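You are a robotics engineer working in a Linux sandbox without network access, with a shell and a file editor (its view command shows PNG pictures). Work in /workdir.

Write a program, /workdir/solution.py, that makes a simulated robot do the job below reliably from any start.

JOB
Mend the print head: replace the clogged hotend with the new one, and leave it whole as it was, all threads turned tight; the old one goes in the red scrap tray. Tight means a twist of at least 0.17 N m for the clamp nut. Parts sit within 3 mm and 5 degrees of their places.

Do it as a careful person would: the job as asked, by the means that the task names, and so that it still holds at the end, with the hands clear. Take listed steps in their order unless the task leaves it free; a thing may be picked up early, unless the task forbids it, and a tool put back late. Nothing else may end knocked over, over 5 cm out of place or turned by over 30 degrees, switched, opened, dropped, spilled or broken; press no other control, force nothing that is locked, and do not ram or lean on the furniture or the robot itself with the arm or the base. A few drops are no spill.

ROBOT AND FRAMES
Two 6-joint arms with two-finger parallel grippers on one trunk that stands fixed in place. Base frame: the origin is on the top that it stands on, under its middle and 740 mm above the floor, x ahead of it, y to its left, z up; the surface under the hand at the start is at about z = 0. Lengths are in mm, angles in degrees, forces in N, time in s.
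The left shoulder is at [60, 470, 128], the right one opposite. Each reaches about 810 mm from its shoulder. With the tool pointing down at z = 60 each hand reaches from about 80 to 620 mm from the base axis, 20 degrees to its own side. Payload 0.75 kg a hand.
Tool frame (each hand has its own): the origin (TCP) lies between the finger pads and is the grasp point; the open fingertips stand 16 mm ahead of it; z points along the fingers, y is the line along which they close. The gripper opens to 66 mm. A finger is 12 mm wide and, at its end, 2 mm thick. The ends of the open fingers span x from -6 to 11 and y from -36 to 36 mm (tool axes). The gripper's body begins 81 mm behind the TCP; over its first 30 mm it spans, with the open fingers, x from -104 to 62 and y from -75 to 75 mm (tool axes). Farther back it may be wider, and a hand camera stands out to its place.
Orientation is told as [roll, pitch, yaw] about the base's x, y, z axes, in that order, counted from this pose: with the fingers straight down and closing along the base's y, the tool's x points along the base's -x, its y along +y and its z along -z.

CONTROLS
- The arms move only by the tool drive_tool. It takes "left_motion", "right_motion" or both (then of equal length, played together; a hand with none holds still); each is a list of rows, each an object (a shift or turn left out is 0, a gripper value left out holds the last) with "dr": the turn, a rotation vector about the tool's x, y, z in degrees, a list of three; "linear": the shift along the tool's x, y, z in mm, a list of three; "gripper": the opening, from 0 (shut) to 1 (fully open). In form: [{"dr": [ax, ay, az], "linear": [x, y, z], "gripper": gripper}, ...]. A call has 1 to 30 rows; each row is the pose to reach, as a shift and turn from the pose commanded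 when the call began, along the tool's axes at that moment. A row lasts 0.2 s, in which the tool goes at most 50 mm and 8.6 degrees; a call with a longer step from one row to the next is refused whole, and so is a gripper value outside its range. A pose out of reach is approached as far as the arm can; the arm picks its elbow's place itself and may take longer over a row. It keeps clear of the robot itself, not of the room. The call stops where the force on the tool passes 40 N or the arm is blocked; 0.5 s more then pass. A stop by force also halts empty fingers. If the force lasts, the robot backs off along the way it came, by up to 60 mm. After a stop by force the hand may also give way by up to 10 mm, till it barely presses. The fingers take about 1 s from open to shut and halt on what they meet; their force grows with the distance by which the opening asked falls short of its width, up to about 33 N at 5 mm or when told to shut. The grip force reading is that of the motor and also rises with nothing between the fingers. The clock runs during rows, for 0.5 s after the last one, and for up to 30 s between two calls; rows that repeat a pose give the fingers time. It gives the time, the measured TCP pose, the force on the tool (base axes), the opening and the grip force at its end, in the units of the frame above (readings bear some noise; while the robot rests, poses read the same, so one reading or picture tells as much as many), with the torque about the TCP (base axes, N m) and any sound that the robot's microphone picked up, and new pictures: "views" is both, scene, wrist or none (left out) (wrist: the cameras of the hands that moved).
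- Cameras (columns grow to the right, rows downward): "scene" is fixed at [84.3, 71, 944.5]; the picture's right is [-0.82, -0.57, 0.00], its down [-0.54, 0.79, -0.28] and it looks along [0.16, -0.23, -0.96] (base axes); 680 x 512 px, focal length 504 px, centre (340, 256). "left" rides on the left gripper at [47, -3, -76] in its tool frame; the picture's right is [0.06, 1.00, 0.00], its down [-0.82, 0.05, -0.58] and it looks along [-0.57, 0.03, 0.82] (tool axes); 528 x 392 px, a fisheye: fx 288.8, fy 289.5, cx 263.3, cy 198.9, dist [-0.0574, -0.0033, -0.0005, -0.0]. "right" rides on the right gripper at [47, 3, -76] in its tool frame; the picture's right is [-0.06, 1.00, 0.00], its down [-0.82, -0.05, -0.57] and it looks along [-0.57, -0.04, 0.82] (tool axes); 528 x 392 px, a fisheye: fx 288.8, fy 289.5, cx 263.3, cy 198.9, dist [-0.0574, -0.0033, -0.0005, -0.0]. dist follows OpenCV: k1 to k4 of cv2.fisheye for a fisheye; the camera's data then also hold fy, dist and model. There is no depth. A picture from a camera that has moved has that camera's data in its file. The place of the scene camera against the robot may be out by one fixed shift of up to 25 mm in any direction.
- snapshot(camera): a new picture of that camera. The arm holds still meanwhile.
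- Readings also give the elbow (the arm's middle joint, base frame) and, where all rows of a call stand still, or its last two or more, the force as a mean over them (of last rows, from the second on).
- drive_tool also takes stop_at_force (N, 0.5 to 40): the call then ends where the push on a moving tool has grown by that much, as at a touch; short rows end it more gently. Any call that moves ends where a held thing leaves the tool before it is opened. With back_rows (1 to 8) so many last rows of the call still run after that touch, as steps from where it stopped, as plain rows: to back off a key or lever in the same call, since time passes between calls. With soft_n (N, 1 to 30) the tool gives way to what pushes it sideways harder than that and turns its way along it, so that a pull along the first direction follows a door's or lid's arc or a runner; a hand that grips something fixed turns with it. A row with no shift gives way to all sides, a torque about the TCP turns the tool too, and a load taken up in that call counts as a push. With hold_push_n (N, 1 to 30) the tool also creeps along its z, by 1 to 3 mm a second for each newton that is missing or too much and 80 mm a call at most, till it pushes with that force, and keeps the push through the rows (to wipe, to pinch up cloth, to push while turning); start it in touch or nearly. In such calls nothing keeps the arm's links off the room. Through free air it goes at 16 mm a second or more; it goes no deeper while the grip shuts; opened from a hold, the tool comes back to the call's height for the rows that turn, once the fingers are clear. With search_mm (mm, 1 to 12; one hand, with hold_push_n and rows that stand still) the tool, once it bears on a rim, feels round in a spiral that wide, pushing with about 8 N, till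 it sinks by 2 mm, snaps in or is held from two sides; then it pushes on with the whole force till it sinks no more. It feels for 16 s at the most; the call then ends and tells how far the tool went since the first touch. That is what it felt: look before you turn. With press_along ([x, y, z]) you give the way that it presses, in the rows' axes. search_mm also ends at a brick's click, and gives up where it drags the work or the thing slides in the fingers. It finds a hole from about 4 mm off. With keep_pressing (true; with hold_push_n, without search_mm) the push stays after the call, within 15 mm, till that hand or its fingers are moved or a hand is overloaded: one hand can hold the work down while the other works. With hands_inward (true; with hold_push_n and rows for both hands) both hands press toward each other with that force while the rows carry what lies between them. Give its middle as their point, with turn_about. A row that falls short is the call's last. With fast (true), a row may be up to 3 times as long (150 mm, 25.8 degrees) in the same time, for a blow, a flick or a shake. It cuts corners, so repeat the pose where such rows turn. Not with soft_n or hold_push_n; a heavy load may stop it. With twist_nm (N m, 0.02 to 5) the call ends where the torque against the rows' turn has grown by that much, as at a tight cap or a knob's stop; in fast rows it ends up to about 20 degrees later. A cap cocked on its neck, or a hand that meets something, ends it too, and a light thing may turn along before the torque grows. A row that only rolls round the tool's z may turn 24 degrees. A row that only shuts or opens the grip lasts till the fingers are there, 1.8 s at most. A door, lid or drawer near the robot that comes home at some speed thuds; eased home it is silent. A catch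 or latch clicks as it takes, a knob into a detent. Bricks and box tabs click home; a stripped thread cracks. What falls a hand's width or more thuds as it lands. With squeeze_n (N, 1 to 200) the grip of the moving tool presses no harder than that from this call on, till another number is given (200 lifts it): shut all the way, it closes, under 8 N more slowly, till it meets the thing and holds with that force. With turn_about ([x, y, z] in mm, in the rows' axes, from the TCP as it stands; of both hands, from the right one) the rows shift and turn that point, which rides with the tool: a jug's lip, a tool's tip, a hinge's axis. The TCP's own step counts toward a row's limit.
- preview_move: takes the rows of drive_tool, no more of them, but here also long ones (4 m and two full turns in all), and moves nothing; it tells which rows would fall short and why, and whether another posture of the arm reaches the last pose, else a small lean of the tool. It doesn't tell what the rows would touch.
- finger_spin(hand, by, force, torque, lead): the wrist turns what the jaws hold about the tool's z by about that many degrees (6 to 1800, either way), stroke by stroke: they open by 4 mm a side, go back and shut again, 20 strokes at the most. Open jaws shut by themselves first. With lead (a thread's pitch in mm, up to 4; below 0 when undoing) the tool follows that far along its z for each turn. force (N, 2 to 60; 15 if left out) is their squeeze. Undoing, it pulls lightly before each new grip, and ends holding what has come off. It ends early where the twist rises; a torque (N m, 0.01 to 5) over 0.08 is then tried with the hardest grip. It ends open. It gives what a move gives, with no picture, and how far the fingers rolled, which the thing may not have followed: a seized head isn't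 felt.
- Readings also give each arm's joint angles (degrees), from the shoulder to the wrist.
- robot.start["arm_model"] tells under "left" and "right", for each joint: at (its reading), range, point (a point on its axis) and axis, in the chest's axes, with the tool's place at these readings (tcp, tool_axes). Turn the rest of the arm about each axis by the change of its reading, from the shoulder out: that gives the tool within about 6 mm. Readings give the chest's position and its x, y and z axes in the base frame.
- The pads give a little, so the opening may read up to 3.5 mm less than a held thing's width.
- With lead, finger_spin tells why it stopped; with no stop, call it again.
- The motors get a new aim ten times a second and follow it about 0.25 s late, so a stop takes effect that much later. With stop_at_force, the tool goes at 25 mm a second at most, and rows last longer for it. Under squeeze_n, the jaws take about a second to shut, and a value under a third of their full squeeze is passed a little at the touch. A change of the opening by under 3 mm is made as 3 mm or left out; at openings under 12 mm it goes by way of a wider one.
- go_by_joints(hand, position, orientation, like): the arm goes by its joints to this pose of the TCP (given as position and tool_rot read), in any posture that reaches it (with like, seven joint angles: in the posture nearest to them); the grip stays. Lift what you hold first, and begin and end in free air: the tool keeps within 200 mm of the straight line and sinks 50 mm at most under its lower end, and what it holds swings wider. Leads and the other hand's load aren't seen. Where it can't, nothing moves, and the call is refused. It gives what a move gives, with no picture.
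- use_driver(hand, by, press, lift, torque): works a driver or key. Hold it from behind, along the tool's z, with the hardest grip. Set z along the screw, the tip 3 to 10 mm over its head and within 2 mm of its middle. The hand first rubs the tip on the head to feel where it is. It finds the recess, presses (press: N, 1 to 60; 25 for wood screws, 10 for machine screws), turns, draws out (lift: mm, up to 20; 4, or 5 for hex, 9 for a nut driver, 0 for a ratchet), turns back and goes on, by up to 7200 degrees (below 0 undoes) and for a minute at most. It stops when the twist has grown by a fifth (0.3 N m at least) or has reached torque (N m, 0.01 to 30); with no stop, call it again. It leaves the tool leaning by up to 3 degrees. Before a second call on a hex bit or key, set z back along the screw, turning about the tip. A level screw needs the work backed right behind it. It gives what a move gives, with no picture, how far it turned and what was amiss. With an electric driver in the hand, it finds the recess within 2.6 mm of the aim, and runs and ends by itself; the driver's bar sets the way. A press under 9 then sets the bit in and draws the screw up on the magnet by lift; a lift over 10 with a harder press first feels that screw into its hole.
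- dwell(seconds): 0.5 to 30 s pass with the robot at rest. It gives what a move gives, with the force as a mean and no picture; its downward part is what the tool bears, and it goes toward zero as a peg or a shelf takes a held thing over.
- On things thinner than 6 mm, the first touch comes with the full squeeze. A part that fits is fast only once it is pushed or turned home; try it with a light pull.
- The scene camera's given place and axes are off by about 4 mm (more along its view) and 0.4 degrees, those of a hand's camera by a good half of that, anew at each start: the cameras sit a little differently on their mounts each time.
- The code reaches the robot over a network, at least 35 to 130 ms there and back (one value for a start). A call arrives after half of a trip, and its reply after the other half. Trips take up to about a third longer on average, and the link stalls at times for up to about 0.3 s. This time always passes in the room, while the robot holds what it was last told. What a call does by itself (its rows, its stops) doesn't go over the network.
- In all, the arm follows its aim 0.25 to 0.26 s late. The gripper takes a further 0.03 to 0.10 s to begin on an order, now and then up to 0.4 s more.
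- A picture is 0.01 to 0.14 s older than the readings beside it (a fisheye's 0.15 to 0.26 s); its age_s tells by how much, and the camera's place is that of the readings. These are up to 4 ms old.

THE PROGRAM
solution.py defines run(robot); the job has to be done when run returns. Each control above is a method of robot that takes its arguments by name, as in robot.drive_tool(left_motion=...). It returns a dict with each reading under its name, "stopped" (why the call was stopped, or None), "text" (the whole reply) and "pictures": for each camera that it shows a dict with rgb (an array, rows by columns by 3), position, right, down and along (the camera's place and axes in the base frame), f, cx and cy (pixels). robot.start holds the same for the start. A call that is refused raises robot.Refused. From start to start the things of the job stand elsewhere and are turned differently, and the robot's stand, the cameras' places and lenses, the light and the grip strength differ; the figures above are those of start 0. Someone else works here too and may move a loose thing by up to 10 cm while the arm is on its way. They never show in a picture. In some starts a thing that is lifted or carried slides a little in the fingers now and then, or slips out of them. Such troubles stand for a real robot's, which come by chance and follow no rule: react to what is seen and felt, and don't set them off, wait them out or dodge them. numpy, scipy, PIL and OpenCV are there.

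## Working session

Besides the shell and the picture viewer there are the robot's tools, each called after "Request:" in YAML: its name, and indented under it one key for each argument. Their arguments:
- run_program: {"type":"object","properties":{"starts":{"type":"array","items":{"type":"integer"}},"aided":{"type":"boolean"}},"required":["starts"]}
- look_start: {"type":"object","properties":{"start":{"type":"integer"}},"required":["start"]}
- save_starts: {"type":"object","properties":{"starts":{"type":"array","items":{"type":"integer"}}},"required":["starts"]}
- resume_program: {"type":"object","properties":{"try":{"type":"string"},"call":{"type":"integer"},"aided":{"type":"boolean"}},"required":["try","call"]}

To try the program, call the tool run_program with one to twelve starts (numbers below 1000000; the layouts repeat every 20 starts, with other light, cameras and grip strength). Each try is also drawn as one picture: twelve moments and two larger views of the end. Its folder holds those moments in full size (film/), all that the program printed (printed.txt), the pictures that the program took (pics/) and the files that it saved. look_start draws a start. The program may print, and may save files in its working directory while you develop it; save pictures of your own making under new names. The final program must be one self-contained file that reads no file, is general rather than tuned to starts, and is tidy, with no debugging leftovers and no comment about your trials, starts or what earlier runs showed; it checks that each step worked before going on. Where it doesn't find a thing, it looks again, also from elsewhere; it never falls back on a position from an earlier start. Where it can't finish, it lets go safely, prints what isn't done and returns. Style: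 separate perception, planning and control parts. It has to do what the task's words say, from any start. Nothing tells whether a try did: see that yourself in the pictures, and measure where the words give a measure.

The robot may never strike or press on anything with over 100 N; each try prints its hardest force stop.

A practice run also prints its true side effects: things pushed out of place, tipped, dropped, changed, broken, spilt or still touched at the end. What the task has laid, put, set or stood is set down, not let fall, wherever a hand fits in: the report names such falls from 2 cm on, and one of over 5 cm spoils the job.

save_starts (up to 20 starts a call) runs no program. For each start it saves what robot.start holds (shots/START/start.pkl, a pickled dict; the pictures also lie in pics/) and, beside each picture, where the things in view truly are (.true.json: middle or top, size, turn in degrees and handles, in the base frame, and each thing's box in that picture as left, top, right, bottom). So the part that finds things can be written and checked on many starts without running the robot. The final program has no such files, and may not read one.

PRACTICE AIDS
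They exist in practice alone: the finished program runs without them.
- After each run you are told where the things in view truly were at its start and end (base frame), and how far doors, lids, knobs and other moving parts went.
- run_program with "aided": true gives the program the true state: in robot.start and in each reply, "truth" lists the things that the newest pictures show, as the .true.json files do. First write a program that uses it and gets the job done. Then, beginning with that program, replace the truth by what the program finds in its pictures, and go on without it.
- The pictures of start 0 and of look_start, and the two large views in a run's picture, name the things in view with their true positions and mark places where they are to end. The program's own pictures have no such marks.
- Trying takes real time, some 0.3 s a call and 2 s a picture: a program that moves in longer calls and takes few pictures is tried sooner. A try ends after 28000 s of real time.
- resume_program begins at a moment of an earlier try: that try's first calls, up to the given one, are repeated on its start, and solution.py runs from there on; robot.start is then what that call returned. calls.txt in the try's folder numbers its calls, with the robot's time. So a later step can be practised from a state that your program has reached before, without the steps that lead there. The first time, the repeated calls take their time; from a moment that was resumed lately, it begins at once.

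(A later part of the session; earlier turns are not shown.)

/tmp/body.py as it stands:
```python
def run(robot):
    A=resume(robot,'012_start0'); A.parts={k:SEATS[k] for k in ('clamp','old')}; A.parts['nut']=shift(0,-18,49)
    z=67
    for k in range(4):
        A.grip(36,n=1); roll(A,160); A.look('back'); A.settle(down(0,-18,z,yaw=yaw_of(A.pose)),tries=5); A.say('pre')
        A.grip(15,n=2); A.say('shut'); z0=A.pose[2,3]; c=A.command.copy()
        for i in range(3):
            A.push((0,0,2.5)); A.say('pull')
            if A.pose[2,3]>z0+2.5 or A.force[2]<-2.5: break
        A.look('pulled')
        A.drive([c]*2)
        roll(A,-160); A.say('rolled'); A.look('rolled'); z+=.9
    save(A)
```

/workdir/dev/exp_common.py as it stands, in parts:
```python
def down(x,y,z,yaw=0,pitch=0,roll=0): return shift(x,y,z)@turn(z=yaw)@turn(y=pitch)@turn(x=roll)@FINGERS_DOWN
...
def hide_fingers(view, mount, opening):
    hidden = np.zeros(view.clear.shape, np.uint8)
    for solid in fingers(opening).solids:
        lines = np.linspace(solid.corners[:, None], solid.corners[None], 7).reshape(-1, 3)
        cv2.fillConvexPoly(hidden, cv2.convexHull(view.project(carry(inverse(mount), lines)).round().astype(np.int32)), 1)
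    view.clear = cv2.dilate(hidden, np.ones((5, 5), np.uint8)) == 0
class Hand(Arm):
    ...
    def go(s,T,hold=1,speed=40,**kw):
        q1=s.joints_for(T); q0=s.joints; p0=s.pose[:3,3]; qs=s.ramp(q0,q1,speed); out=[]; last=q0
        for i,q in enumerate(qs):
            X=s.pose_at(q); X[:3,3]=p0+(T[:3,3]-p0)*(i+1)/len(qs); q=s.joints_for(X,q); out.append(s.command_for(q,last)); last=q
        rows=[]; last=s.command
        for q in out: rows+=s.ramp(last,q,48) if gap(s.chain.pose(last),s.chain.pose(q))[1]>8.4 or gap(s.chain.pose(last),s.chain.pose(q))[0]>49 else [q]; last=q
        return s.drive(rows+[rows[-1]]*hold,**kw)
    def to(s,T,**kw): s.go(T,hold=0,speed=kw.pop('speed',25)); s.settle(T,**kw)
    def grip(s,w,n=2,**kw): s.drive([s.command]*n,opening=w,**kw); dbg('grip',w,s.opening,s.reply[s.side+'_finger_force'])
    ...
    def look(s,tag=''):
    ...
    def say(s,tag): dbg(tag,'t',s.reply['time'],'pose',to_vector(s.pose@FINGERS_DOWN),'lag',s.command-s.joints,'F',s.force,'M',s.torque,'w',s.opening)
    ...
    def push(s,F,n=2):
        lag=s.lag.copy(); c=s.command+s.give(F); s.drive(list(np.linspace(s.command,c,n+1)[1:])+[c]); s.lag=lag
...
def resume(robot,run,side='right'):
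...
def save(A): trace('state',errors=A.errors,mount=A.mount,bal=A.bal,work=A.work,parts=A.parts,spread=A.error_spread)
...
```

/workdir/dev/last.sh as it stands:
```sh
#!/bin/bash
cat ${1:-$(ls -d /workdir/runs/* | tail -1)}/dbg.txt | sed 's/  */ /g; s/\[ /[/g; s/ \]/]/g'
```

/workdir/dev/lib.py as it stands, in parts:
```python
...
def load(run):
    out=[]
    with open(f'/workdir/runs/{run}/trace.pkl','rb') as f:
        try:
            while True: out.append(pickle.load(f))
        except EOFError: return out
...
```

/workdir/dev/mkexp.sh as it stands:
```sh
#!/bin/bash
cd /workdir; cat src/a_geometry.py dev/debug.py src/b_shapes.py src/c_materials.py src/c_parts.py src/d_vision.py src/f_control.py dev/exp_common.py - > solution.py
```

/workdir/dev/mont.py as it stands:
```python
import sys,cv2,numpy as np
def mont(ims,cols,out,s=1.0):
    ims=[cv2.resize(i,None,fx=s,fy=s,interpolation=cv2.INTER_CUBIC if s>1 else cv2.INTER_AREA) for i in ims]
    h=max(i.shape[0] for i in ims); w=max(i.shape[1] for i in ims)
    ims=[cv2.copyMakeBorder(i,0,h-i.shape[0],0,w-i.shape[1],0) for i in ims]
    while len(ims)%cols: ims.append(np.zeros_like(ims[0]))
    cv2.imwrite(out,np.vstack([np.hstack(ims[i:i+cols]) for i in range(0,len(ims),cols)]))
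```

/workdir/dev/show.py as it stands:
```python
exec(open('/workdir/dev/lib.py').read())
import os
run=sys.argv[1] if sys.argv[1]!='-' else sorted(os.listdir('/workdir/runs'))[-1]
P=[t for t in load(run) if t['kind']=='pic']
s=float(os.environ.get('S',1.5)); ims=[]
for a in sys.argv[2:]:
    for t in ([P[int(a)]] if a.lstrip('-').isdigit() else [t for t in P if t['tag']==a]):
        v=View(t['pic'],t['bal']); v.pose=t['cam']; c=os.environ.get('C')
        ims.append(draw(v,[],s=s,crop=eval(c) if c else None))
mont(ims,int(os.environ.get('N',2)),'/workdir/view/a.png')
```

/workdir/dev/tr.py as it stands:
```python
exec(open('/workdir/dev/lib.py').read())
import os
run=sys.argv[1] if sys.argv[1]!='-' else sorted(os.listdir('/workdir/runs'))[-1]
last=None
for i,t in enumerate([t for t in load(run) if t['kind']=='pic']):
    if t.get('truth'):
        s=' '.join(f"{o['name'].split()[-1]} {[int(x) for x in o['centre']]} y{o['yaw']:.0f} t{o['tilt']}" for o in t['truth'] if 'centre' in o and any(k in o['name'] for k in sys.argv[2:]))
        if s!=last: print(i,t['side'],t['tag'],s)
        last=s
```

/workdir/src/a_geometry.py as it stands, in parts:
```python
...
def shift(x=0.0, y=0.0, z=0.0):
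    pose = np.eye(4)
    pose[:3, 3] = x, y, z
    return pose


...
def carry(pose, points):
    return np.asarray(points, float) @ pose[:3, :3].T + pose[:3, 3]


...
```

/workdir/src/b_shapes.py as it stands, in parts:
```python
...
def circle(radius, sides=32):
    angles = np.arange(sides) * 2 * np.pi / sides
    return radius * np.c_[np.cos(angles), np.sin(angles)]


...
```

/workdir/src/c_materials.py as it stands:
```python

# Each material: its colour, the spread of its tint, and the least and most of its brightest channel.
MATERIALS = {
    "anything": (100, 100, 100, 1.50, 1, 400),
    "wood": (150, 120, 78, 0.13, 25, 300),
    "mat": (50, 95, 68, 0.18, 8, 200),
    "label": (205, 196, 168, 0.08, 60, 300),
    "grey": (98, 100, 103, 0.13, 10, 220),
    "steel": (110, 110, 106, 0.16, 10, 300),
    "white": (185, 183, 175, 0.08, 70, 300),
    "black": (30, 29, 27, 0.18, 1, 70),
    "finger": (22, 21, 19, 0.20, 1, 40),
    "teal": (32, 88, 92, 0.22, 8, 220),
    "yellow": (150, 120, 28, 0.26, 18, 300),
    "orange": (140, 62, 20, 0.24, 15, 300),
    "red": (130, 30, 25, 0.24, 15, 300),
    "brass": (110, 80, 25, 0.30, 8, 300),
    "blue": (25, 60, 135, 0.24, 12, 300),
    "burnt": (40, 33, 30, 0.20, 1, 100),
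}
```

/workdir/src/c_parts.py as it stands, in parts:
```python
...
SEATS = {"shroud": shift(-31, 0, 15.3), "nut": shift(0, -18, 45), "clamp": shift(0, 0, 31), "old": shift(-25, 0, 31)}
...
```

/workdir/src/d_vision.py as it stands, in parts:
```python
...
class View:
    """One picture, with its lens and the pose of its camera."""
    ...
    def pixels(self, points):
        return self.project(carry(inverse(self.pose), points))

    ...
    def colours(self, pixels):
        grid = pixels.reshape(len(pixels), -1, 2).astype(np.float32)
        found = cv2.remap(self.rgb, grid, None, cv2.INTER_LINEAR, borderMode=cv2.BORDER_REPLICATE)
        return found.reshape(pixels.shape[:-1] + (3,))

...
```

```bash
cd /workdir && tail -2 runs/015_start0/calls.txt; cat >> dev/exp_common.py <<'EOF'
def setdown(A,F=3.5):
    for i in range(10):
        A.push((0,0,-3)); A.say('set')
        if A.force[2]>F: break
def around(A,x,y,z,tag,yaws=(0,80,-80,170)):
    for T in [down(x-10,y,z-8,pitch=-25)]+[down(x,y,z,yaw=a,pitch=-10) for a in yaws]:
        A.go(T,hold=2); A.look(tag)
EOF
dev/mkexp.sh <<'EOF'
def run(robot):
    A=resume(robot,'015_start0'); A.parts={k:SEATS[k] for k in ('clamp','old')}
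    A.go(down(0,-18,85,yaw=-139)); A.go(down(0,-18,85),hold=2); A.look('nuthand'); A.go(down(30,-80,80)); A.to(down(30,-80,26),across=1,height=1); setdown(A); A.grip(66); A.go(down(30,-80,80)); A.parts['nut']=shift(30,-80,9.3)
    around(A,0,0,72,'clamp')
    A.go(down(-2,0,70,pitch=-15),hold=2); A.look(); A.to(down(0,0,49,pitch=-15),speed=8,tries=6); A.look('pre'); A.grip(40); A.look('clampgrip'); A.say('grip')
    for z in (52,55,60,66,74,80):
        A.go(down(0,0,z,pitch=-15),hold=1); A.say('lift')
        if A.force[2]<-4: return
    A.parts.pop('clamp'); A.look('clamphand')
    A.go(down(-35,-83,80,pitch=-15)); A.to(down(-35,-83,31,pitch=-15),across=1,height=1); setdown(A); A.grip(60); A.go(down(-35,-83,80,pitch=-15)); A.parts['clamp']=shift(-35,-83,9.3); A.grip(66)
    around(A,-10,0,75,'hot')
    A.go(down(-20,0,70,pitch=-15),hold=2); A.grip(34); A.look(); A.to(down(-19,0,41,pitch=-15),speed=8,tries=6); A.look('pre'); A.grip(10); A.look('hotgrip'); A.say('grip')
    save(A)
    for z in (44,47,52,60,70,80):
        A.go(down(-19,0,z,pitch=-15),hold=1); A.say('lift')
        if A.force[2]<-4: return
    A.parts.pop('old'); A.look('hothand')
    A.go(down(-5,-190,80,pitch=-15)); A.to(down(-5,-190,38,pitch=-15),across=1,height=1); A.look('tray'); setdown(A); A.grip(40); A.go(down(-5,-190,80,pitch=-15)); A.grip(66); A.look('tray')
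    around(A,-10,0,75,'bare')
    around(A,-35,-83,62,'parked',yaws=(60,170))
    save(A)
EOF
```

```text
209 359.6 s drive_tool
210 359.7 s snapshot
```

Request:
resume_program:
  try: "015_start0"
  call: 210
  aided: true

```text
start 0: the program ran to its end; ended at 539 s after 125 calls; force stops 0; side effects: none; picture: runs/016_start0/film.png
truly, at the start (base frame, mm): new hotend middle [177.0, 72.0, 11.0], turned -19.0 degrees; hotend clamp middle [290.0, -55.0, 38.0], turned -90.0 degrees; clamp nut middle [290.0, -73.0, 52.0], turned -90.0 degrees; fan shroud middle [259.0, -55.0, 37.0], turned -90.0 degrees; clogged hotend middle [265.0, -55.0, 31.0], turned -90.0 degrees; red scrap tray top [280.0, -245.0, 13.0], turned -90.0 degrees; print head carriage middle [297.0, -55.0, 30.0], turned -90.0 degrees; repair kit board middle [320.0, -55.0, 8.0], turned -90.0 degrees; red scrap tray middle [280.0, -245.0, 20.0], turned -90.0 degrees; print head leaflet middle [564.0, -241.0, 133.0], turned -95.0 degrees
truly, at the end (base frame, mm): new hotend middle [174.0, 72.0, 11.0], turned -10.0 degrees; hotend clamp middle [271.0, -6.0, 38.0], turned -91.0 degrees; clamp nut middle [303.0, -86.0, 16.0], turned -127.0 degrees; fan shroud middle [356.0, -123.0, 31.0], turned -90.0 degrees; clogged hotend middle [246.0, -6.0, 31.0], turned -90.0 degrees; red scrap tray top [254.0, -222.0, 13.0], turned -93.0 degrees; red scrap tray middle [254.0, -222.0, 20.0], turned -93.0 degrees; print head carriage middle [279.0, -6.0, 30.0], turned -90.0 degrees; repair kit board middle [301.0, -7.0, 8.0], turned -90.0 degrees; yellow towel middle [375.0, 439.0, 25.0], its own corners [[405.0, 539.0, 8.0], [305.0, 458.0, 1.0], [349.0, 318.0, 3.0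], [424.0, 486.0, 15.0]], 20% lying open; print head leaflet middle [564.0, -241.0, 133.0], turned -95.0 degrees
```

```bash
cd /workdir && dev/last.sh | grep -v -e '^look' | sed 's/lag \[[^]]*\]//; s/M \[[^]]*\]//' | cut -c1-200;  python3 dev/tr.py - nut 'd clamp' clogged | tail -3; S=2 C='((-15,0,30),(150,130))' N=3 python3 dev/show.py - clampgrip clamphand hotgrip hothand bare
```

```text
NOT settled [-1.04 -0.96 -1.21 -0.12 -0.05 0.07]
set t 384.00 pose [31.04 -79.05 27.29 -0.08 0.06 0.03]  F [1.1 0. 13.8]  w 22.90
grip 66 65.00 0.10
NOT settled [-6.98 1.48 -4.62 -0.6 0.51 0.76]
grip 40 40.80 1.30
grip t 423.90 pose [-7.38 6.66 53.5 0.95 -15.32 0.97]  F [6. 0.1 22.6]  w 40.80
lift t 425.10 pose [-7.23 6.75 53.46 0.68 -15.12 1.23]  F [4.3 1. 19.8]  w 40.90
lift t 426.20 pose [-6.34 -3.47 45.62 -1.44 -13.7 1.38]  F [3.4 1. 5.5]  w 40.60
lift t 427.20 pose [-8.3 -5.69 45.91 -2.24 -13.66 1.2]  F [-0.6 -1.1 -0.8]  w 40.50
lift t 428.20 pose [-5.13 -0.52 57.79 -1.32 -14.39 0.88]  F [-0.3 0.1 -1.9]  w 40.50
lift t 429.30 pose [-0.57 -0.52 73.67 -0.19 -14.76 -0.2]  F [-0.8 0. -1.2]  w 40.50
lift t 430.30 pose [0.28 -0.41 80.32 -0.03 -14.98 -0.39]  F [-0.4 0. -2.3]  w 40.50
settled 1 [-0.7 0.4 0.43 -0.11 0.01 -0.07]
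set t 435.40 pose [-34.3 -83.42 30.36 0.03 -15.01 0.14]  F [0. -0.9 4.3]  w 40.40
grip 60 60.10 0.10
grip 66 66.00 0.10
grip 34 34.00 0.00
NOT settled [0.06 0.61 1.42 0.09 -0.05 -0.18]
grip 10 10.00 0.00
grip t 476.80 pose [-19.15 -0.01 39.51 0.14 -14.87 0.22]  F [0.3 1.7 -1.3]  w 10.00
lift t 478.00 pose [-18.9 -0.61 43.29 -0.06 -14.97 0.29]  F [0.2 -0.8 -1.]  w 10.00
lift t 479.00 pose [-19.16 -0.02 45.99 -0.01 -14.87 -0.21]  F [0.7 0.6 -2.]  w 10.00
lift t 480.00 pose [-18.97 -0.14 51.29 -0.02 -14.79 -0.22]  F [0.1 0.2 -1.1]  w 10.00
lift t 481.10 pose [-18.03 -0.51 59.94 0.05 -15.31 -0.22]  F [0.3 1.2 -1.9]  w 10.00
lift t 482.10 pose [-19.94 -0.29 70.01 -0.09 -14.76 0.12]  F [0.4 1.3 -1.7]  w 10.00
lift t 483.10 pose [-19.06 -0.48 79.95 -0.04 -15.08 -0.09]  F [-0.5 0.2 -1.9]  w 10.00
settled 3 [-0.6 -0.3 -0.09 0. 0.25 -0.11]
set t 490.10 pose [-4.66 -189.8 37.78 0.03 -15.25 0.21]  F [1. -0.3 0.2]  w 10.00
set t 491.30 pose [-6.08 -190.01 36.95 -0.06 -15.14 0.2]  F [0.2 0.5 0.7]  w 10.00
set t 492.50 pose [-8.5 -189.82 35.21 -0.03 -14.46 0.29]  F [-1.3 -0.1 1.]  w 10.00
set t 493.80 pose [-9.68 -191.73 32.95 -0.41 -14.24 0.25]  F [-0.5 -0.1 0.5]  w 10.00
set t 495.00 pose [-10.65 -193.15 31.6 -0.69 -14.02 0.32]  F [1. 1.2 1.7]  w 10.00
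set t 496.20 pose [-11.43 -194.36 30.47 -0.88 -13.91 0.3]  F [1.3 1.6 2.2]  w 10.00
set t 497.40 pose [-11.43 -194.46 30.37 -0.82 -13.9 -0.08]  F [0.6 0.4 5.1]  w 10.00
grip 40 39.30 0.00
grip 66 66.00 0.10
10 right hot clamp [270, -7, 38] y-91 t0 nut [303, -87, 16] y-127 t0 hotend [246, -7, 31] y-90 t9
21 right bare clamp [271, -7, 38] y-91 t0 nut [303, -87, 16] y-127 t0 hotend [246, -7, 31] y-90 t9
22 right bare clamp [271, -6, 38] y-91 t0 nut [303, -86, 16] y-127 t0 hotend [246, -6, 31] y-90 t9
```

View /workdir/view/a.png

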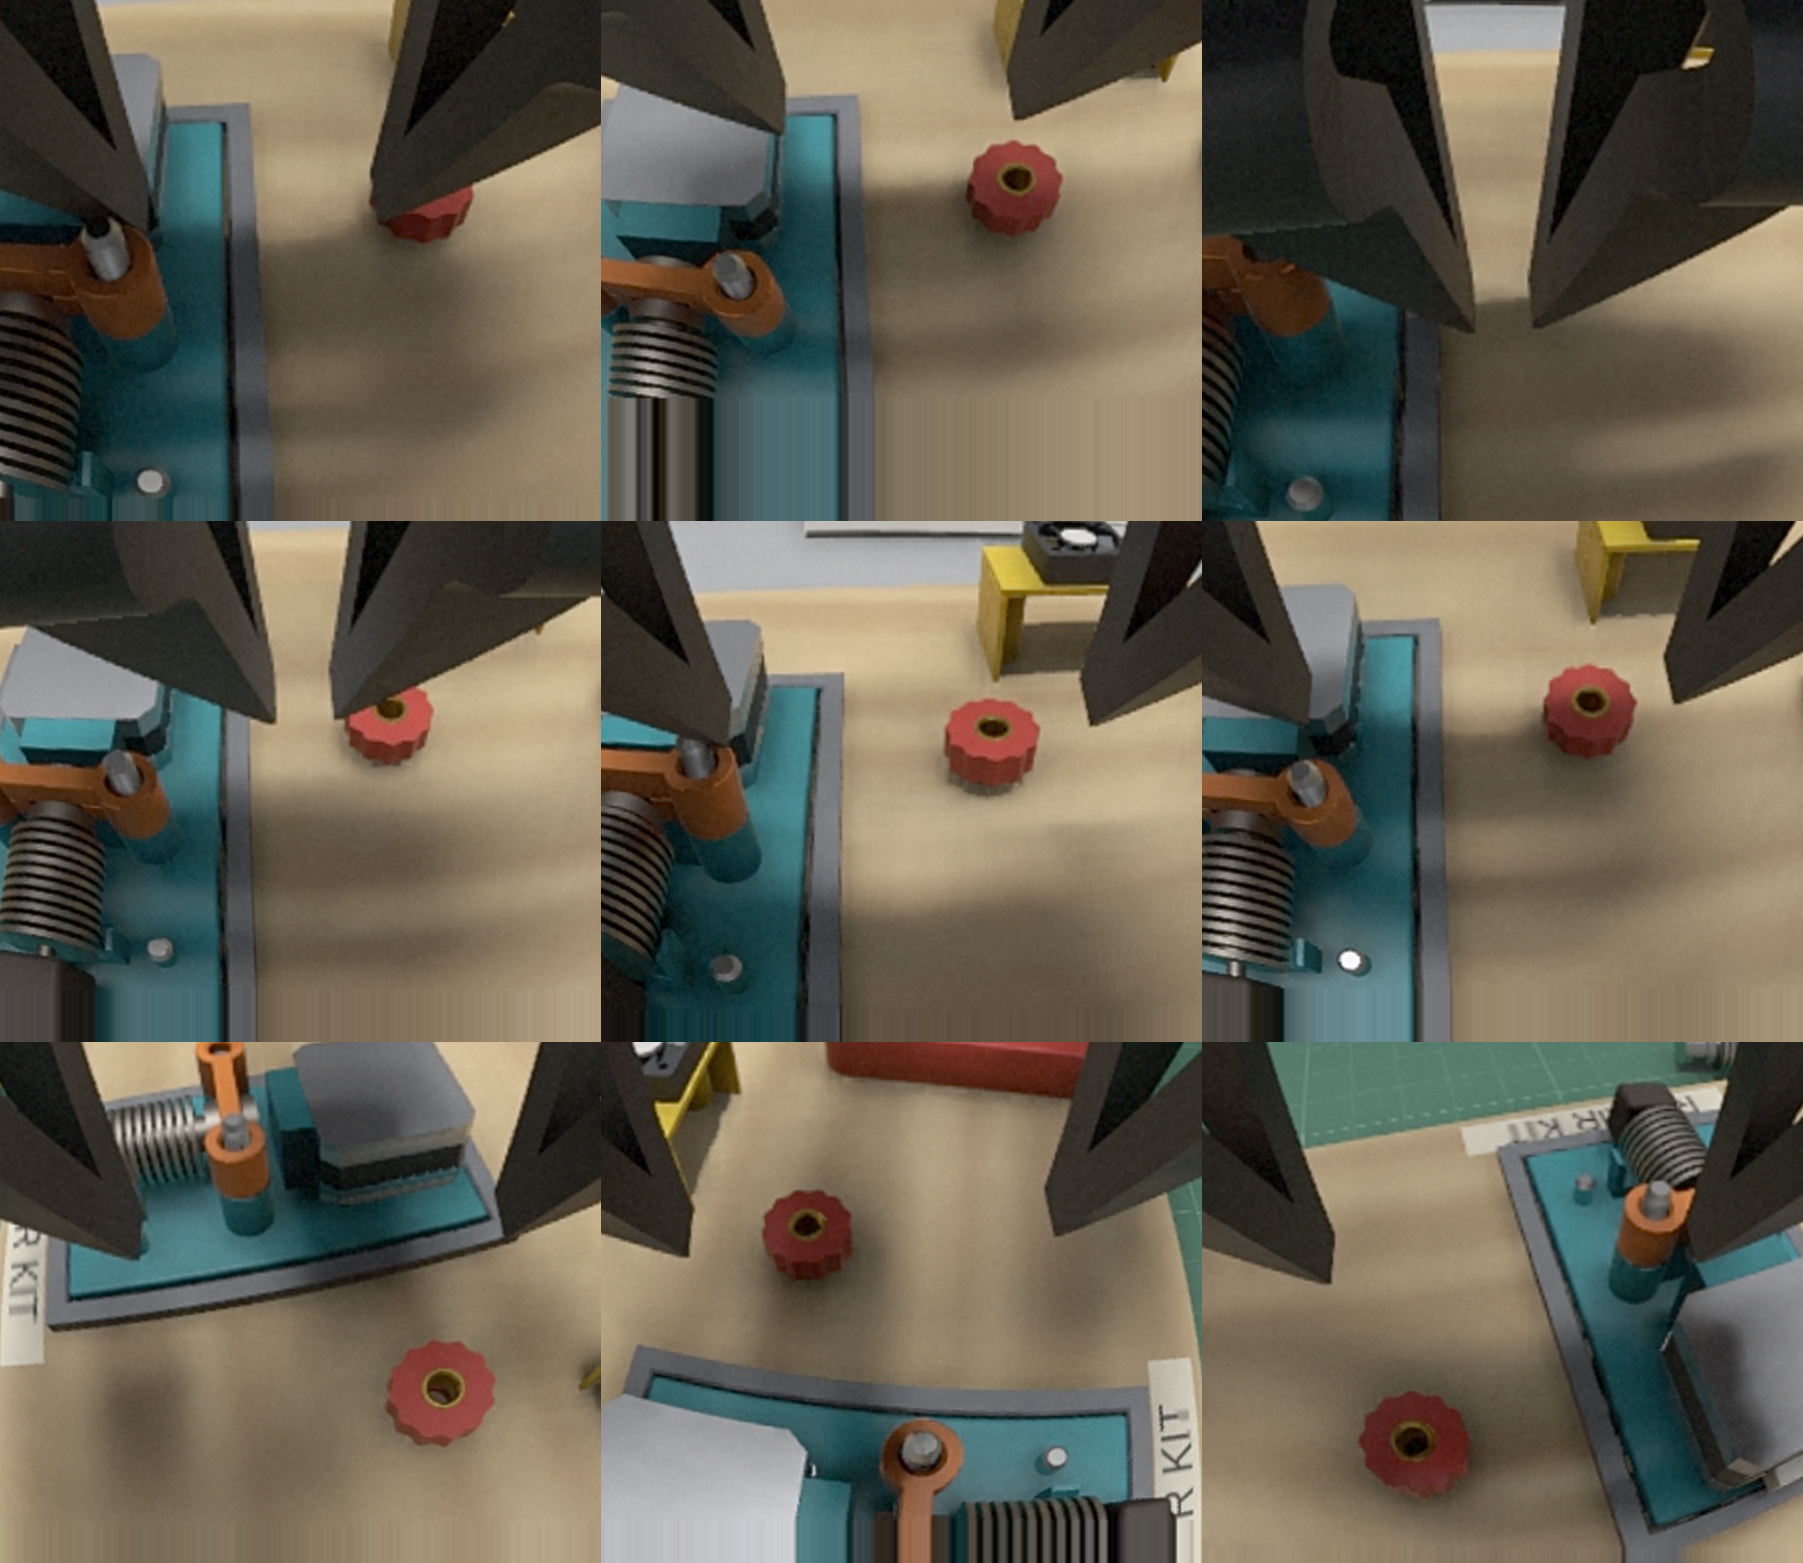

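```bash
cd /workdir && python3 dev/tr.py - nut board tray | head -8; dev/last.sh | head -12 | cut -c1-200; python3 - <<'EOF'
exec(open('dev/lib.py').read())
for t in load('016_start0')[:34]:
    if t['kind']=='drive': print(t['reply']['time'],t['pose'][:3,3],t['reply']['right_contact_force'],t['reply'].get('heard'))
    else: print(t['kind'],t.get('tag'))
EOF
```

```text
0 right nuthand nut [294, -78, 75] y-127 t1 board [322, -61, 8] y-90 t0 tray [282, -251, 20] y-90 t0
1 right clamp nut [318, -87, 16] y-128 t0 board [318, -8, 8] y-91 t0 tray [271, -214, 20] y-93 t0
7 right pre nut [318, -87, 16] y-128 t0 board [317, -8, 8] y-91 t0 tray [271, -213, 20] y-93 t0
8 right clampgrip nut [304, -91, 16] y-127 t0 board [302, -12, 8] y-90 t0 tray [258, -218, 20] y-93 t0
9 right clamphand nut [301, -92, 16] y-127 t0 board [299, -13, 8] y-90 t0 tray [255, -219, 20] y-93 t0
10 right hot nut [303, -87, 16] y-127 t0 board [301, -8, 8] y-90 t0 tray [256, -225, 20] y-93 t0
19 right tray nut [303, -87, 16] y-127 t0 tray [256, -225, 20] y-93 t0 board [301, -8, 8] y-90 t0
20 right tray nut [303, -87, 16] y-127 t0 tray [254, -223, 20] y-93 t0 board [301, -8, 8] y-90 t0
look nuthand 0.36 93.66 innov [-0.33 -0.77 -0.66 -0.06 0.56 -0.] doubt [0.47 0.7 0.35 0.5 0.28 0.17] pos [0.37 -17.04 86.52]
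NOT settled [-1.04 -0.96 -1.21 -0.12 -0.05 0.07]
set t 384.00 pose [31.04 -79.05 27.29 -0.08 0.06 0.03] lag [0.19 1.92 0.76 -0.08 0.71 0.4] F [1.1 0. 13.8] M [0.15 -0.12 -0.01] w 22.90
grip 66 65.00 0.10
look clamp 0.04 12.56 innov [-0.24 -0.3 0.4 0.36 1.21 -0.05] doubt [0.92 0.71 1.13 0.61 0.38 0.48] pos [-8.05 -1.86 65.92]
look clamp 0.04 15.64 innov [1.98 -1.22 1.55 -0.21 0.69 0.05] doubt [0.96 0.67 1.09 0.57 0.39 0.47] pos [-2.89 2.21 71.5]
look clamp 0.05 19.87 innov [0.09 0.48 -0.38 -0.54 0.02 -0.17] doubt [0.47 0.57 0.56 0.37 0.22 0.29] pos [-0.87 1.93 71.12]
look clamp 0.06 30.60 innov [0.15 0.07 -1.63 0.05 -0.01 0.39] doubt [0.53 0.8 0.53 0.52 0.48 0.32] pos [0.75 -0.66 73.49]
look clamp 0.10 35.18 innov [-1.69 -0.66 -0.23 -0.27 -0.33 0.1] doubt [0.63 0.54 0.91 0.5 0.36 0.36] pos [-0.51 1.35 70.]
look 0.05 16.05 innov [1.71 -0.18 0.88 -0.5 0.94 0.03] doubt [0.95 0.69 1.04 0.56 0.37 0.45] pos [-0.45 -0.99 71.03]
NOT settled [-6.98 1.48 -4.62 -0.6 0.51 0.76]
look pre 0.04 14.40 innov [0.64 0.58 0.6 -0.31 1.22 -0.41] doubt [0.76 0.54 0.85 0.58 0.33 0.46] pos [6.76 -1.46 53.6]
start None
360.8 [ -0.74 -18.87  82.6 ] [-0.6, 0.1, -2.2] None
367.6 [  0.57 -17.36  87.01] [0.0, 0.4, -0.6] None
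368.6 [  0.57 -17.36  87.01] [-0.3, -0.2, -1.1] None
pic nuthand
370.0 [ 31.95 -79.14  81.35] [3.1, 3.8, 0.4] None
371.2 [ 31.18 -80.27  28.83] [0.0, 0.5, 1.5] None
372.0 [ 30.26 -79.98  27.21] [-0.2, -1.1, 1.5] None
372.8 [ 30.35 -79.86  27.23] [-1.0, 0.1, 2.2] None
373.7 [ 30.35 -79.86  27.23] [0.0, -0.4, 3.0] None
374.5 [ 30.55 -79.67  27.24] [-0.1, -1.8, 4.9] None
375.3 [ 30.55 -79.67  27.24] [-0.8, -0.1, 4.3] None
376.1 [ 30.64 -79.46  27.23] [-3.8, -3.9, 7.9] None
377.0 [ 30.64 -79.46  27.23] [-1.2, -1.3, 8.2] None
377.8 [ 30.64 -79.46  27.23] [-1.4, -1.2, 9.9] None
378.6 [ 30.64 -79.46  27.23] [-1.3, -2.4, 9.7] None
379.5 [ 31.05 -79.16  27.33] [-0.7, -1.5, 10.4] None
380.3 [ 31.04 -79.06  27.33] [-0.8, -0.6, 11.9] None
381.1 [ 31.05 -79.07  27.21] [-1.4, -1.7, 12.8] None
381.9 [ 31.05 -79.07  27.21] [1.3, -0.2, 12.4] None
382.8 [ 31.04 -79.05  27.21] [0.6, 0.2, 11.7] None
384.0 [ 31.04 -79.05  27.29] [1.1, 0.0, 13.8] None
385.6 [ 33.09 -85.6   25.35] [-1.0, -6.4, 16.0] None
386.8 [ 23.08 -80.82  68.46] [0.4, -0.5, -1.1] None
388.9 [-8.05 -1.86 65.92] [-0.2, -2.0, 2.9] None
pic clamp
390.7 [-2.89  2.21 71.5 ] [-1.3, -3.6, -0.6] None
pic clamp
394.6 [-0.87  1.93 71.12] [1.9, 3.3, -0.5] None
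pic clamp
400.5 [ 0.75 -0.66 73.49] [-2.5, -3.7, -0.9] None
pic clamp
407.3 [-1.31  0.72 69.56] [2.7, 4.5, 0.5] None
409.3 [-0.51  1.35 70.  ] [2.5, 3.5, -0.2] None
```

```bash
cd /workdir && sed -n '/^def run/,$p' solution.py | sed 's/down(30,-80,26)/down(30,-80,31)/; s/A.go(down(30,-80,80)); A.parts/A.go(down(30,-80,95)); A.parts/; s/around(A,0,0,72/around(A,0,0,86/; s/around(A,-10,0,75/around(A,-10,0,86/; s/around(A,-35,-83,62/A.go(down(-35,-83,85)); around(A,-35,-83,72/; s/66,74,80/66,74,88/; s/60,70,80/60,70,88/; s/,80,pitch/,88,pitch/g' > /tmp/body.py; dev/mkexp.sh < /tmp/body.py
```

```text
(no output)
```

Request:
resume_program:
  try: "015_start0"
  call: 210
  aided: true

```text
start 0: the program ran to its end; ended at 529 s after 113 calls; force stops 0; side effects: none; picture: runs/017_start0/film.png
truly, at the start (base frame, mm): new hotend middle [177.0, 72.0, 11.0], turned -19.0 degrees; hotend clamp middle [290.0, -55.0, 38.0], turned -90.0 degrees; clamp nut middle [290.0, -73.0, 52.0], turned -90.0 degrees; fan shroud middle [259.0, -55.0, 37.0], turned -90.0 degrees; clogged hotend middle [265.0, -55.0, 31.0], turned -90.0 degrees; red scrap tray top [280.0, -245.0, 13.0], turned -90.0 degrees; print head carriage middle [297.0, -55.0, 30.0], turned -90.0 degrees; repair kit board middle [320.0, -55.0, 8.0], turned -90.0 degrees; red scrap tray middle [280.0, -245.0, 20.0], turned -90.0 degrees; print head leaflet middle [564.0, -241.0, 133.0], turned -95.0 degrees
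truly, at the end (base frame, mm): new hotend middle [177.0, 72.0, 11.0], turned -19.0 degrees; hotend clamp middle [256.0, -144.0, 16.0], turned -88.0 degrees; clamp nut middle [323.0, -139.0, 16.0], turned -127.0 degrees; fan shroud middle [378.0, -175.0, 31.0], turned -90.0 degrees; clogged hotend middle [278.0, -252.0, 24.0], turned -90.0 degrees; red scrap tray top [283.0, -253.0, 13.0], turned -90.0 degrees; print head carriage middle [300.0, -59.0, 30.0], turned -90.0 degrees; repair kit board middle [323.0, -59.0, 8.0], turned -90.0 degrees; red scrap tray middle [283.0, -253.0, 20.0], turned -90.0 degrees; yellow towel middle [375.0, 439.0, 25.0], its own corners [[405.0, 539.0, 8.0], [305.0, 458.0, 1.0], [349.0, 318.0, 3.0], [424.0, 486.0, 15.0]], 20% lying open; print head leaflet middle [564.0, -241.0, 133.0], turned -95.0 degrees
```

```bash
cd /workdir && dev/last.sh | grep -v -e '^look' | sed 's/lag \[[^]]*\]//; s/M \[[^]]*\]//' | cut -c1-200;  python3 dev/tr.py - nut 'd clamp' clogged | tail -1; S=2 C='((-15,0,30),(140,125))' N=3 python3 dev/show.py - clampgrip clamphand hotgrip hothand bare
```

```text
settled 2 [-0.33 -0.59 -0.16 -0.13 0.16 -0.1]
set t 373.80 pose [29.89 -80.04 28. -0.26 0.06 0.12]  F [-0.7 -0.5 0.5]  w 22.90
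set t 375.10 pose [29.89 -80.04 27.6 -0.26 0.06 0.12]  F [-0.7 -1.1 3.9]  w 22.90
grip 66 65.20 0.00
NOT settled [0.18 3.29 0.87 0.87 -0.16 0.48]
grip 40 48.90 30.40
grip t 414.90 pose [0.57 -0.01 48.37 0.04 -15.17 -0.18]  F [1.1 2.9 0.3]  w 48.90
lift t 416.10 pose [-0.44 -1.15 49.19 -0.46 -14.86 -0.35]  F [0.3 1. -1.4]  w 48.90
lift t 417.10 pose [-0.38 -0.68 55.56 -0.02 -14.82 0.18]  F [0.6 2.2 -1.1]  w 48.90
lift t 418.10 pose [-0.29 -0.64 59.45 -0.33 -15.3 0.14]  F [-0.2 0.2 -2.1]  w 48.90
lift t 419.10 pose [-0.59 -0.09 64.74 -0.32 -15.03 0.22]  F [-0.2 -0.2 -2.6]  w 48.90
lift t 420.20 pose [-0.59 0.25 74.75 0.54 -14.9 0.1]  F [-0.2 1.1 -2.3]  w 48.90
lift t 421.20 pose [0.22 -0.38 89.61 0. -15.02 -0.11]  F [0.2 -0.8 -1.9]  w 48.90
settled 3 [-0.35 0.06 -0.25 0.16 -0. 0.3]
set t 427.90 pose [-35.38 -82.91 28.92 -0.35 -14.89 0.]  F [-0.4 -0.5 0.6]  w 48.90
set t 429.10 pose [-36.04 -84.34 27.07 -0.64 -14.67 -0.03]  F [-0.6 0.3 1.9]  w 48.90
set t 430.40 pose [-36.14 -84.44 26.96 -0.66 -14.66 -0.23]  F [0.9 1.7 6.5]  w 48.90
grip 60 59.20 0.10
grip 66 65.80 0.00
grip 34 33.90 0.00
NOT settled [-0.69 0.89 0.32 0.05 0.15 -0.11]
grip 10 20.60 33.10
grip t 472.10 pose [-18.98 0.2 41.06 0.13 -15.51 -0.04]  F [0. -1.1 0.5]  w 20.60
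lift t 473.20 pose [-19.86 0.02 42.6 -0.21 -14.83 0.29]  F [2.3 1.7 -1.7]  w 20.60
lift t 474.20 pose [-19.6 -0.6 44.18 -0.5 -14.73 0.35]  F [0.5 0. -2.]  w 20.60
lift t 475.30 pose [-18.86 -0. 51.44 -0.26 -14.95 -0.03]  F [-0.2 -0.1 -2.]  w 20.60
lift t 476.30 pose [-18.69 -0.91 60.4 -0.01 -15.17 -0.31]  F [-0.4 -0.4 -3.1]  w 20.60
lift t 477.30 pose [-18.81 0.43 69.64 0.12 -15.02 -0.03]  F [0.2 -0.2 -2.9]  w 20.60
lift t 478.30 pose [-19.52 0.14 88.29 0.14 -14.88 0.21]  F [-0.3 0.4 -1.8]  w 20.60
settled 1 [-0.69 0.11 0.47 -0.22 -0.03 0.02]
set t 483.90 pose [-4.69 -190.89 36.14 -0.17 -14.69 -0.08]  F [-0.9 -0.4 -0.4]  w 20.60
set t 485.10 pose [-5.41 -191.28 35.43 -0.26 -14.68 -0.09]  F [-0.5 0.1 0.9]  w 20.60
set t 486.30 pose [-6.59 -192.3 33.59 -0.47 -14.46 -0.31]  F [-0.3 0. 4.8]  w 20.60
grip 40 39.60 0.00
grip 66 65.50 0.00
20 right tray clamp [256, -144, 16] y-88 t0 nut [323, -139, 16] y-127 t0 hotend [278, -252, 24] y-90 t9
```

View /workdir/view/a.png

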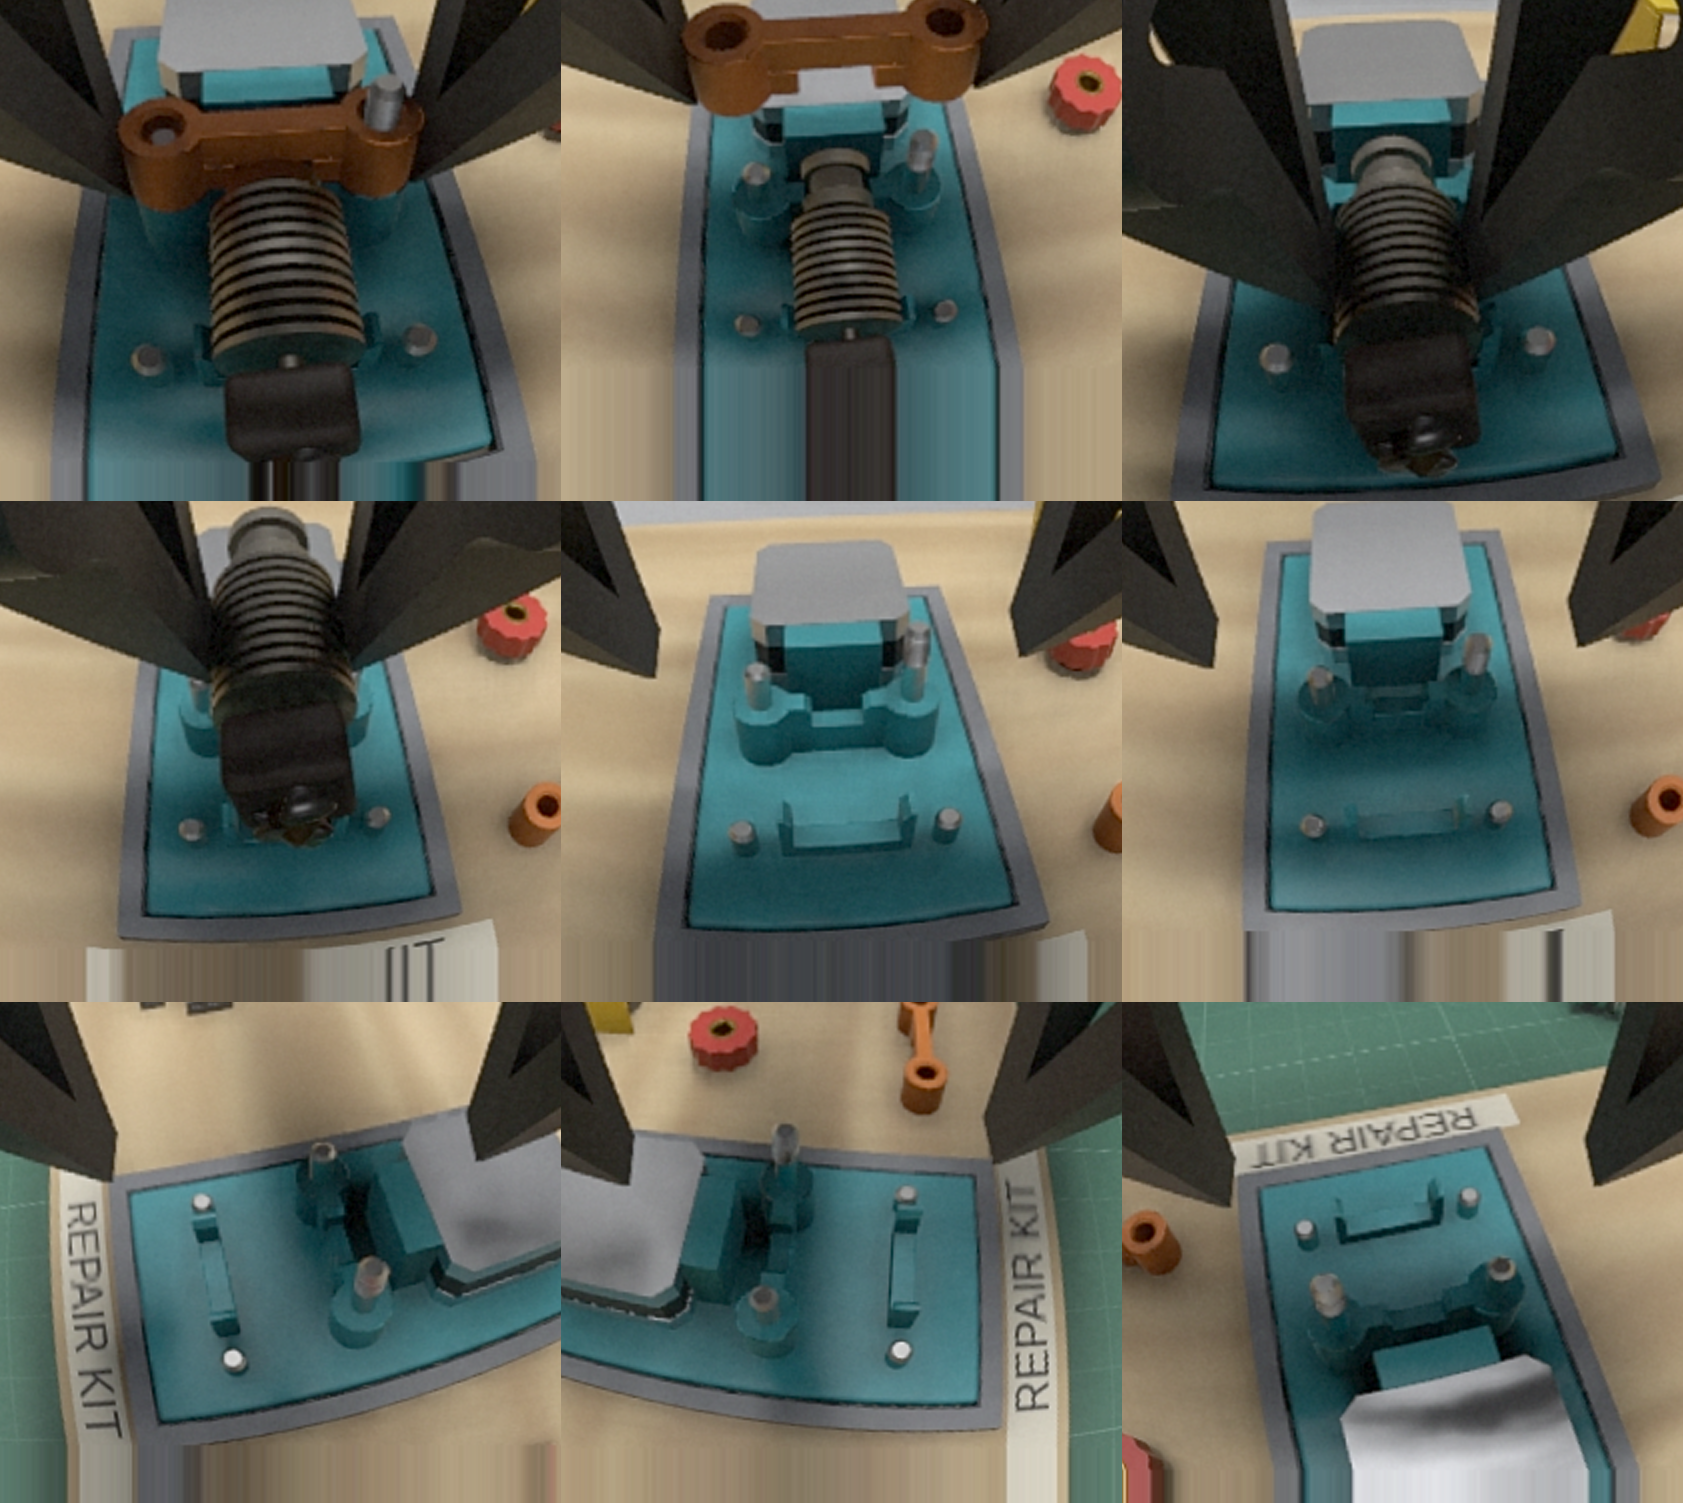

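```bash
cd /workdir && python3 - <<'EOF'
exec(open('dev/lib.py').read())
D=[t for t in load('017_start0') if t['kind']=='drive']
for a,b in zip(D,D[1:]):
    if 407<b['reply']['time']<414: print(b['reply']['time'],b['pose'][:3,3],'dcmd',b['cmd']-a['cmd'],'dq',b['q']-a['q'],'lead',b['cmd']-b['q'])
EOF
python3 - <<'EOF'
import pickle
exec(open('/workdir/dev/lib.py').read())
L=pickle.load(open('/workdir/runs/003_start0/log.pkl','rb'))
print(type(L),len(L),L[0].keys() if isinstance(L[0],dict) else [type(x) for x in L[0]])
EOF
cat dev/f1.py
```

```text
408.0 [-0.52 -0.08 51.89] dcmd [-0.14  3.06  1.22  0.3  -2.9   0.91] dq [ 0.02  1.73  1.09  0.18 -2.57  1.05] lead [0.16 0.92 0.03 0.12 0.05 0.34]
408.8 [-0.26  1.22 50.51] dcmd [-0.1   0.23 -0.31 -0.14 -0.17  0.02] dq [ 0.01  0.24 -0.11  0.03 -0.3   0.12] lead [ 0.05  0.91 -0.17 -0.05  0.18  0.24]
409.6 [-0.16  1.02 49.7 ] dcmd [-0.05  0.12 -0.11  0.03  0.51  0.06] dq [-0.01  0.09  0.03 -0.04 -0.04 -0.06] lead [ 0.    0.94 -0.3   0.02  0.72  0.36]
410.5 [-0.16  1.02 49.7 ] dcmd [-0.04  0.01  0.03 -0.04  0.14 -0.06] dq [0. 0. 0. 0. 0. 0.] lead [-0.03  0.95 -0.27 -0.02  0.86  0.3 ]
411.5 [ 0.35  0.63 49.6 ] dcmd [-0.04  0.01  0.    0.    0.14  0.  ] dq [-0.08 -0.    0.03 -0.   -0.02  0.03] lead [ 0.    0.96 -0.3  -0.02  1.02  0.27]
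412.5 [-0.14 -3.08 48.14] dcmd [ 0.07 -0.    0.03 -0.    0.13  0.03] dq [ 0.01  0.17 -0.   -0.24  1.01  0.06] lead [ 0.06  0.79 -0.27  0.22  0.14  0.24]
413.4 [ 0.77 -0.27 48.17] dcmd [ 0.01 -1.15 -0.   -0.02 -0.7  -0.23] dq [-0.07 -0.02  0.06  0.14 -0.97 -0.22] lead [ 0.14 -0.33 -0.33  0.06  0.41  0.23]
<class 'list'> 18 dict_keys(['stopped', 'text', 'taken', 'truth', 'pictures', 'tag'])
exec(open('/workdir/dev/fitlib.py').read()); exec(open('/workdir/dev/model1.py').read())
L=[r for r in pickle.load(open('runs/002_start0/log.pkl','rb')) if r['tag']=='head']
S=build(P,0); V=[]; corr=None
for r in L:
    v=View(r['pictures']['right']); v.key=0; mask_fingers(v,MOUNT0['right'],66)
    v.pose=shift(-290,55,0)@v.told@to_pose([2.5,-6,4.5,-2.1,2.8,-2.3]) if corr is None else corr@v.told
    t=time.time(); f=fit_camera(v,S); corr=v.pose@inverse(v.told)
    print('%.2f %.0f'%(f.score,f.support),v.pose[:3,3]-v.told[:3,3]+[290,-55,0],turn_of(corr),f.doubt,'%.2fs'%(time.time()-t)); V.append(v)
P=bundle(V,build,P,[k for k in P if k not in ('lz','hubz','fix0','fix1','fiy','pz')],iters=6,reach=6)
S=build(P,0)
mont([draw(V[i],[(S,np.eye(4))],3,((-10,0,30),(105,110))) for i in (0,3,5,6,10,11)],3,'view/a.png')
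```

```bash
cd /workdir && cat >> dev/lib.py <<'EOF'
exec(open('/workdir/dev/exp_common.py').read())
def views(run,*tags):
    out=[]
    for t in load(run):
        if t['kind']=='pic' and (t['tag'] in tags or not tags):
            v=View(t['pic'],t['bal']); v.pose=t['cam']; v.t=t; v.key=t['tag']
            if t.get('mount') is not None: hide_fingers(v,t['mount'],t['w'])
            out.append(v)
    return out
def rect(v,axes,lo,hi,level,s=10,pose=np.eye(4),gamma=.6,grid=5):
    a,b=np.meshgrid(np.arange(lo[0],hi[0],1/s),np.arange(hi[1],lo[1],-1/s)); P=np.full(a.shape+(3,),float(level)); P[...,axes[0]]=a; P[...,axes[1]]=b
    im=v.colours(v.pixels(carry(pose,P))); im=(255*(np.clip(im[...,::-1],0,255)/255.)**gamma).astype(np.uint8).copy()
    for g in range(int(np.ceil(lo[0]/grid)*grid),int(hi[0]),grid):
        cv2.putText(im,str(g),(int((g-lo[0])*s)-10,12),0,.4,(0,255,255))
        for h in range(int(np.ceil(lo[1]/grid)*grid),int(hi[1]),grid):
            cv2.circle(im,(int((g-lo[0])*s),int((hi[1]-h)*s)),1,(0,255,255),-1); cv2.putText(im,str(h),(0,int((hi[1]-h)*s)+4),0,.4,(0,255,255))
    return im
EOF
python3 - <<'EOF'
exec(open('/workdir/dev/lib.py').read())
H=views('017_start0','hot'); B=views('017_start0','bare'); C=views('017_start0','parked')
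ims=[rect(H[2],(0,1),(-62,-25),(15,25),31),rect(H[3],(0,1),(-62,-25),(15,25),31),rect(B[0],(1,2),(-35,12),(35,60),0),rect(B[0],(1,2),(-35,0),(35,45),-31),
 rect(C[0],(1,2),(-120,0),(-50,35),-37),rect(views('012_start0','pulled')[0],(1,2),(-35,12),(35,60),-31)]
mont(ims,2,'view/a.png')
EOF
```

```text
(no output)
```

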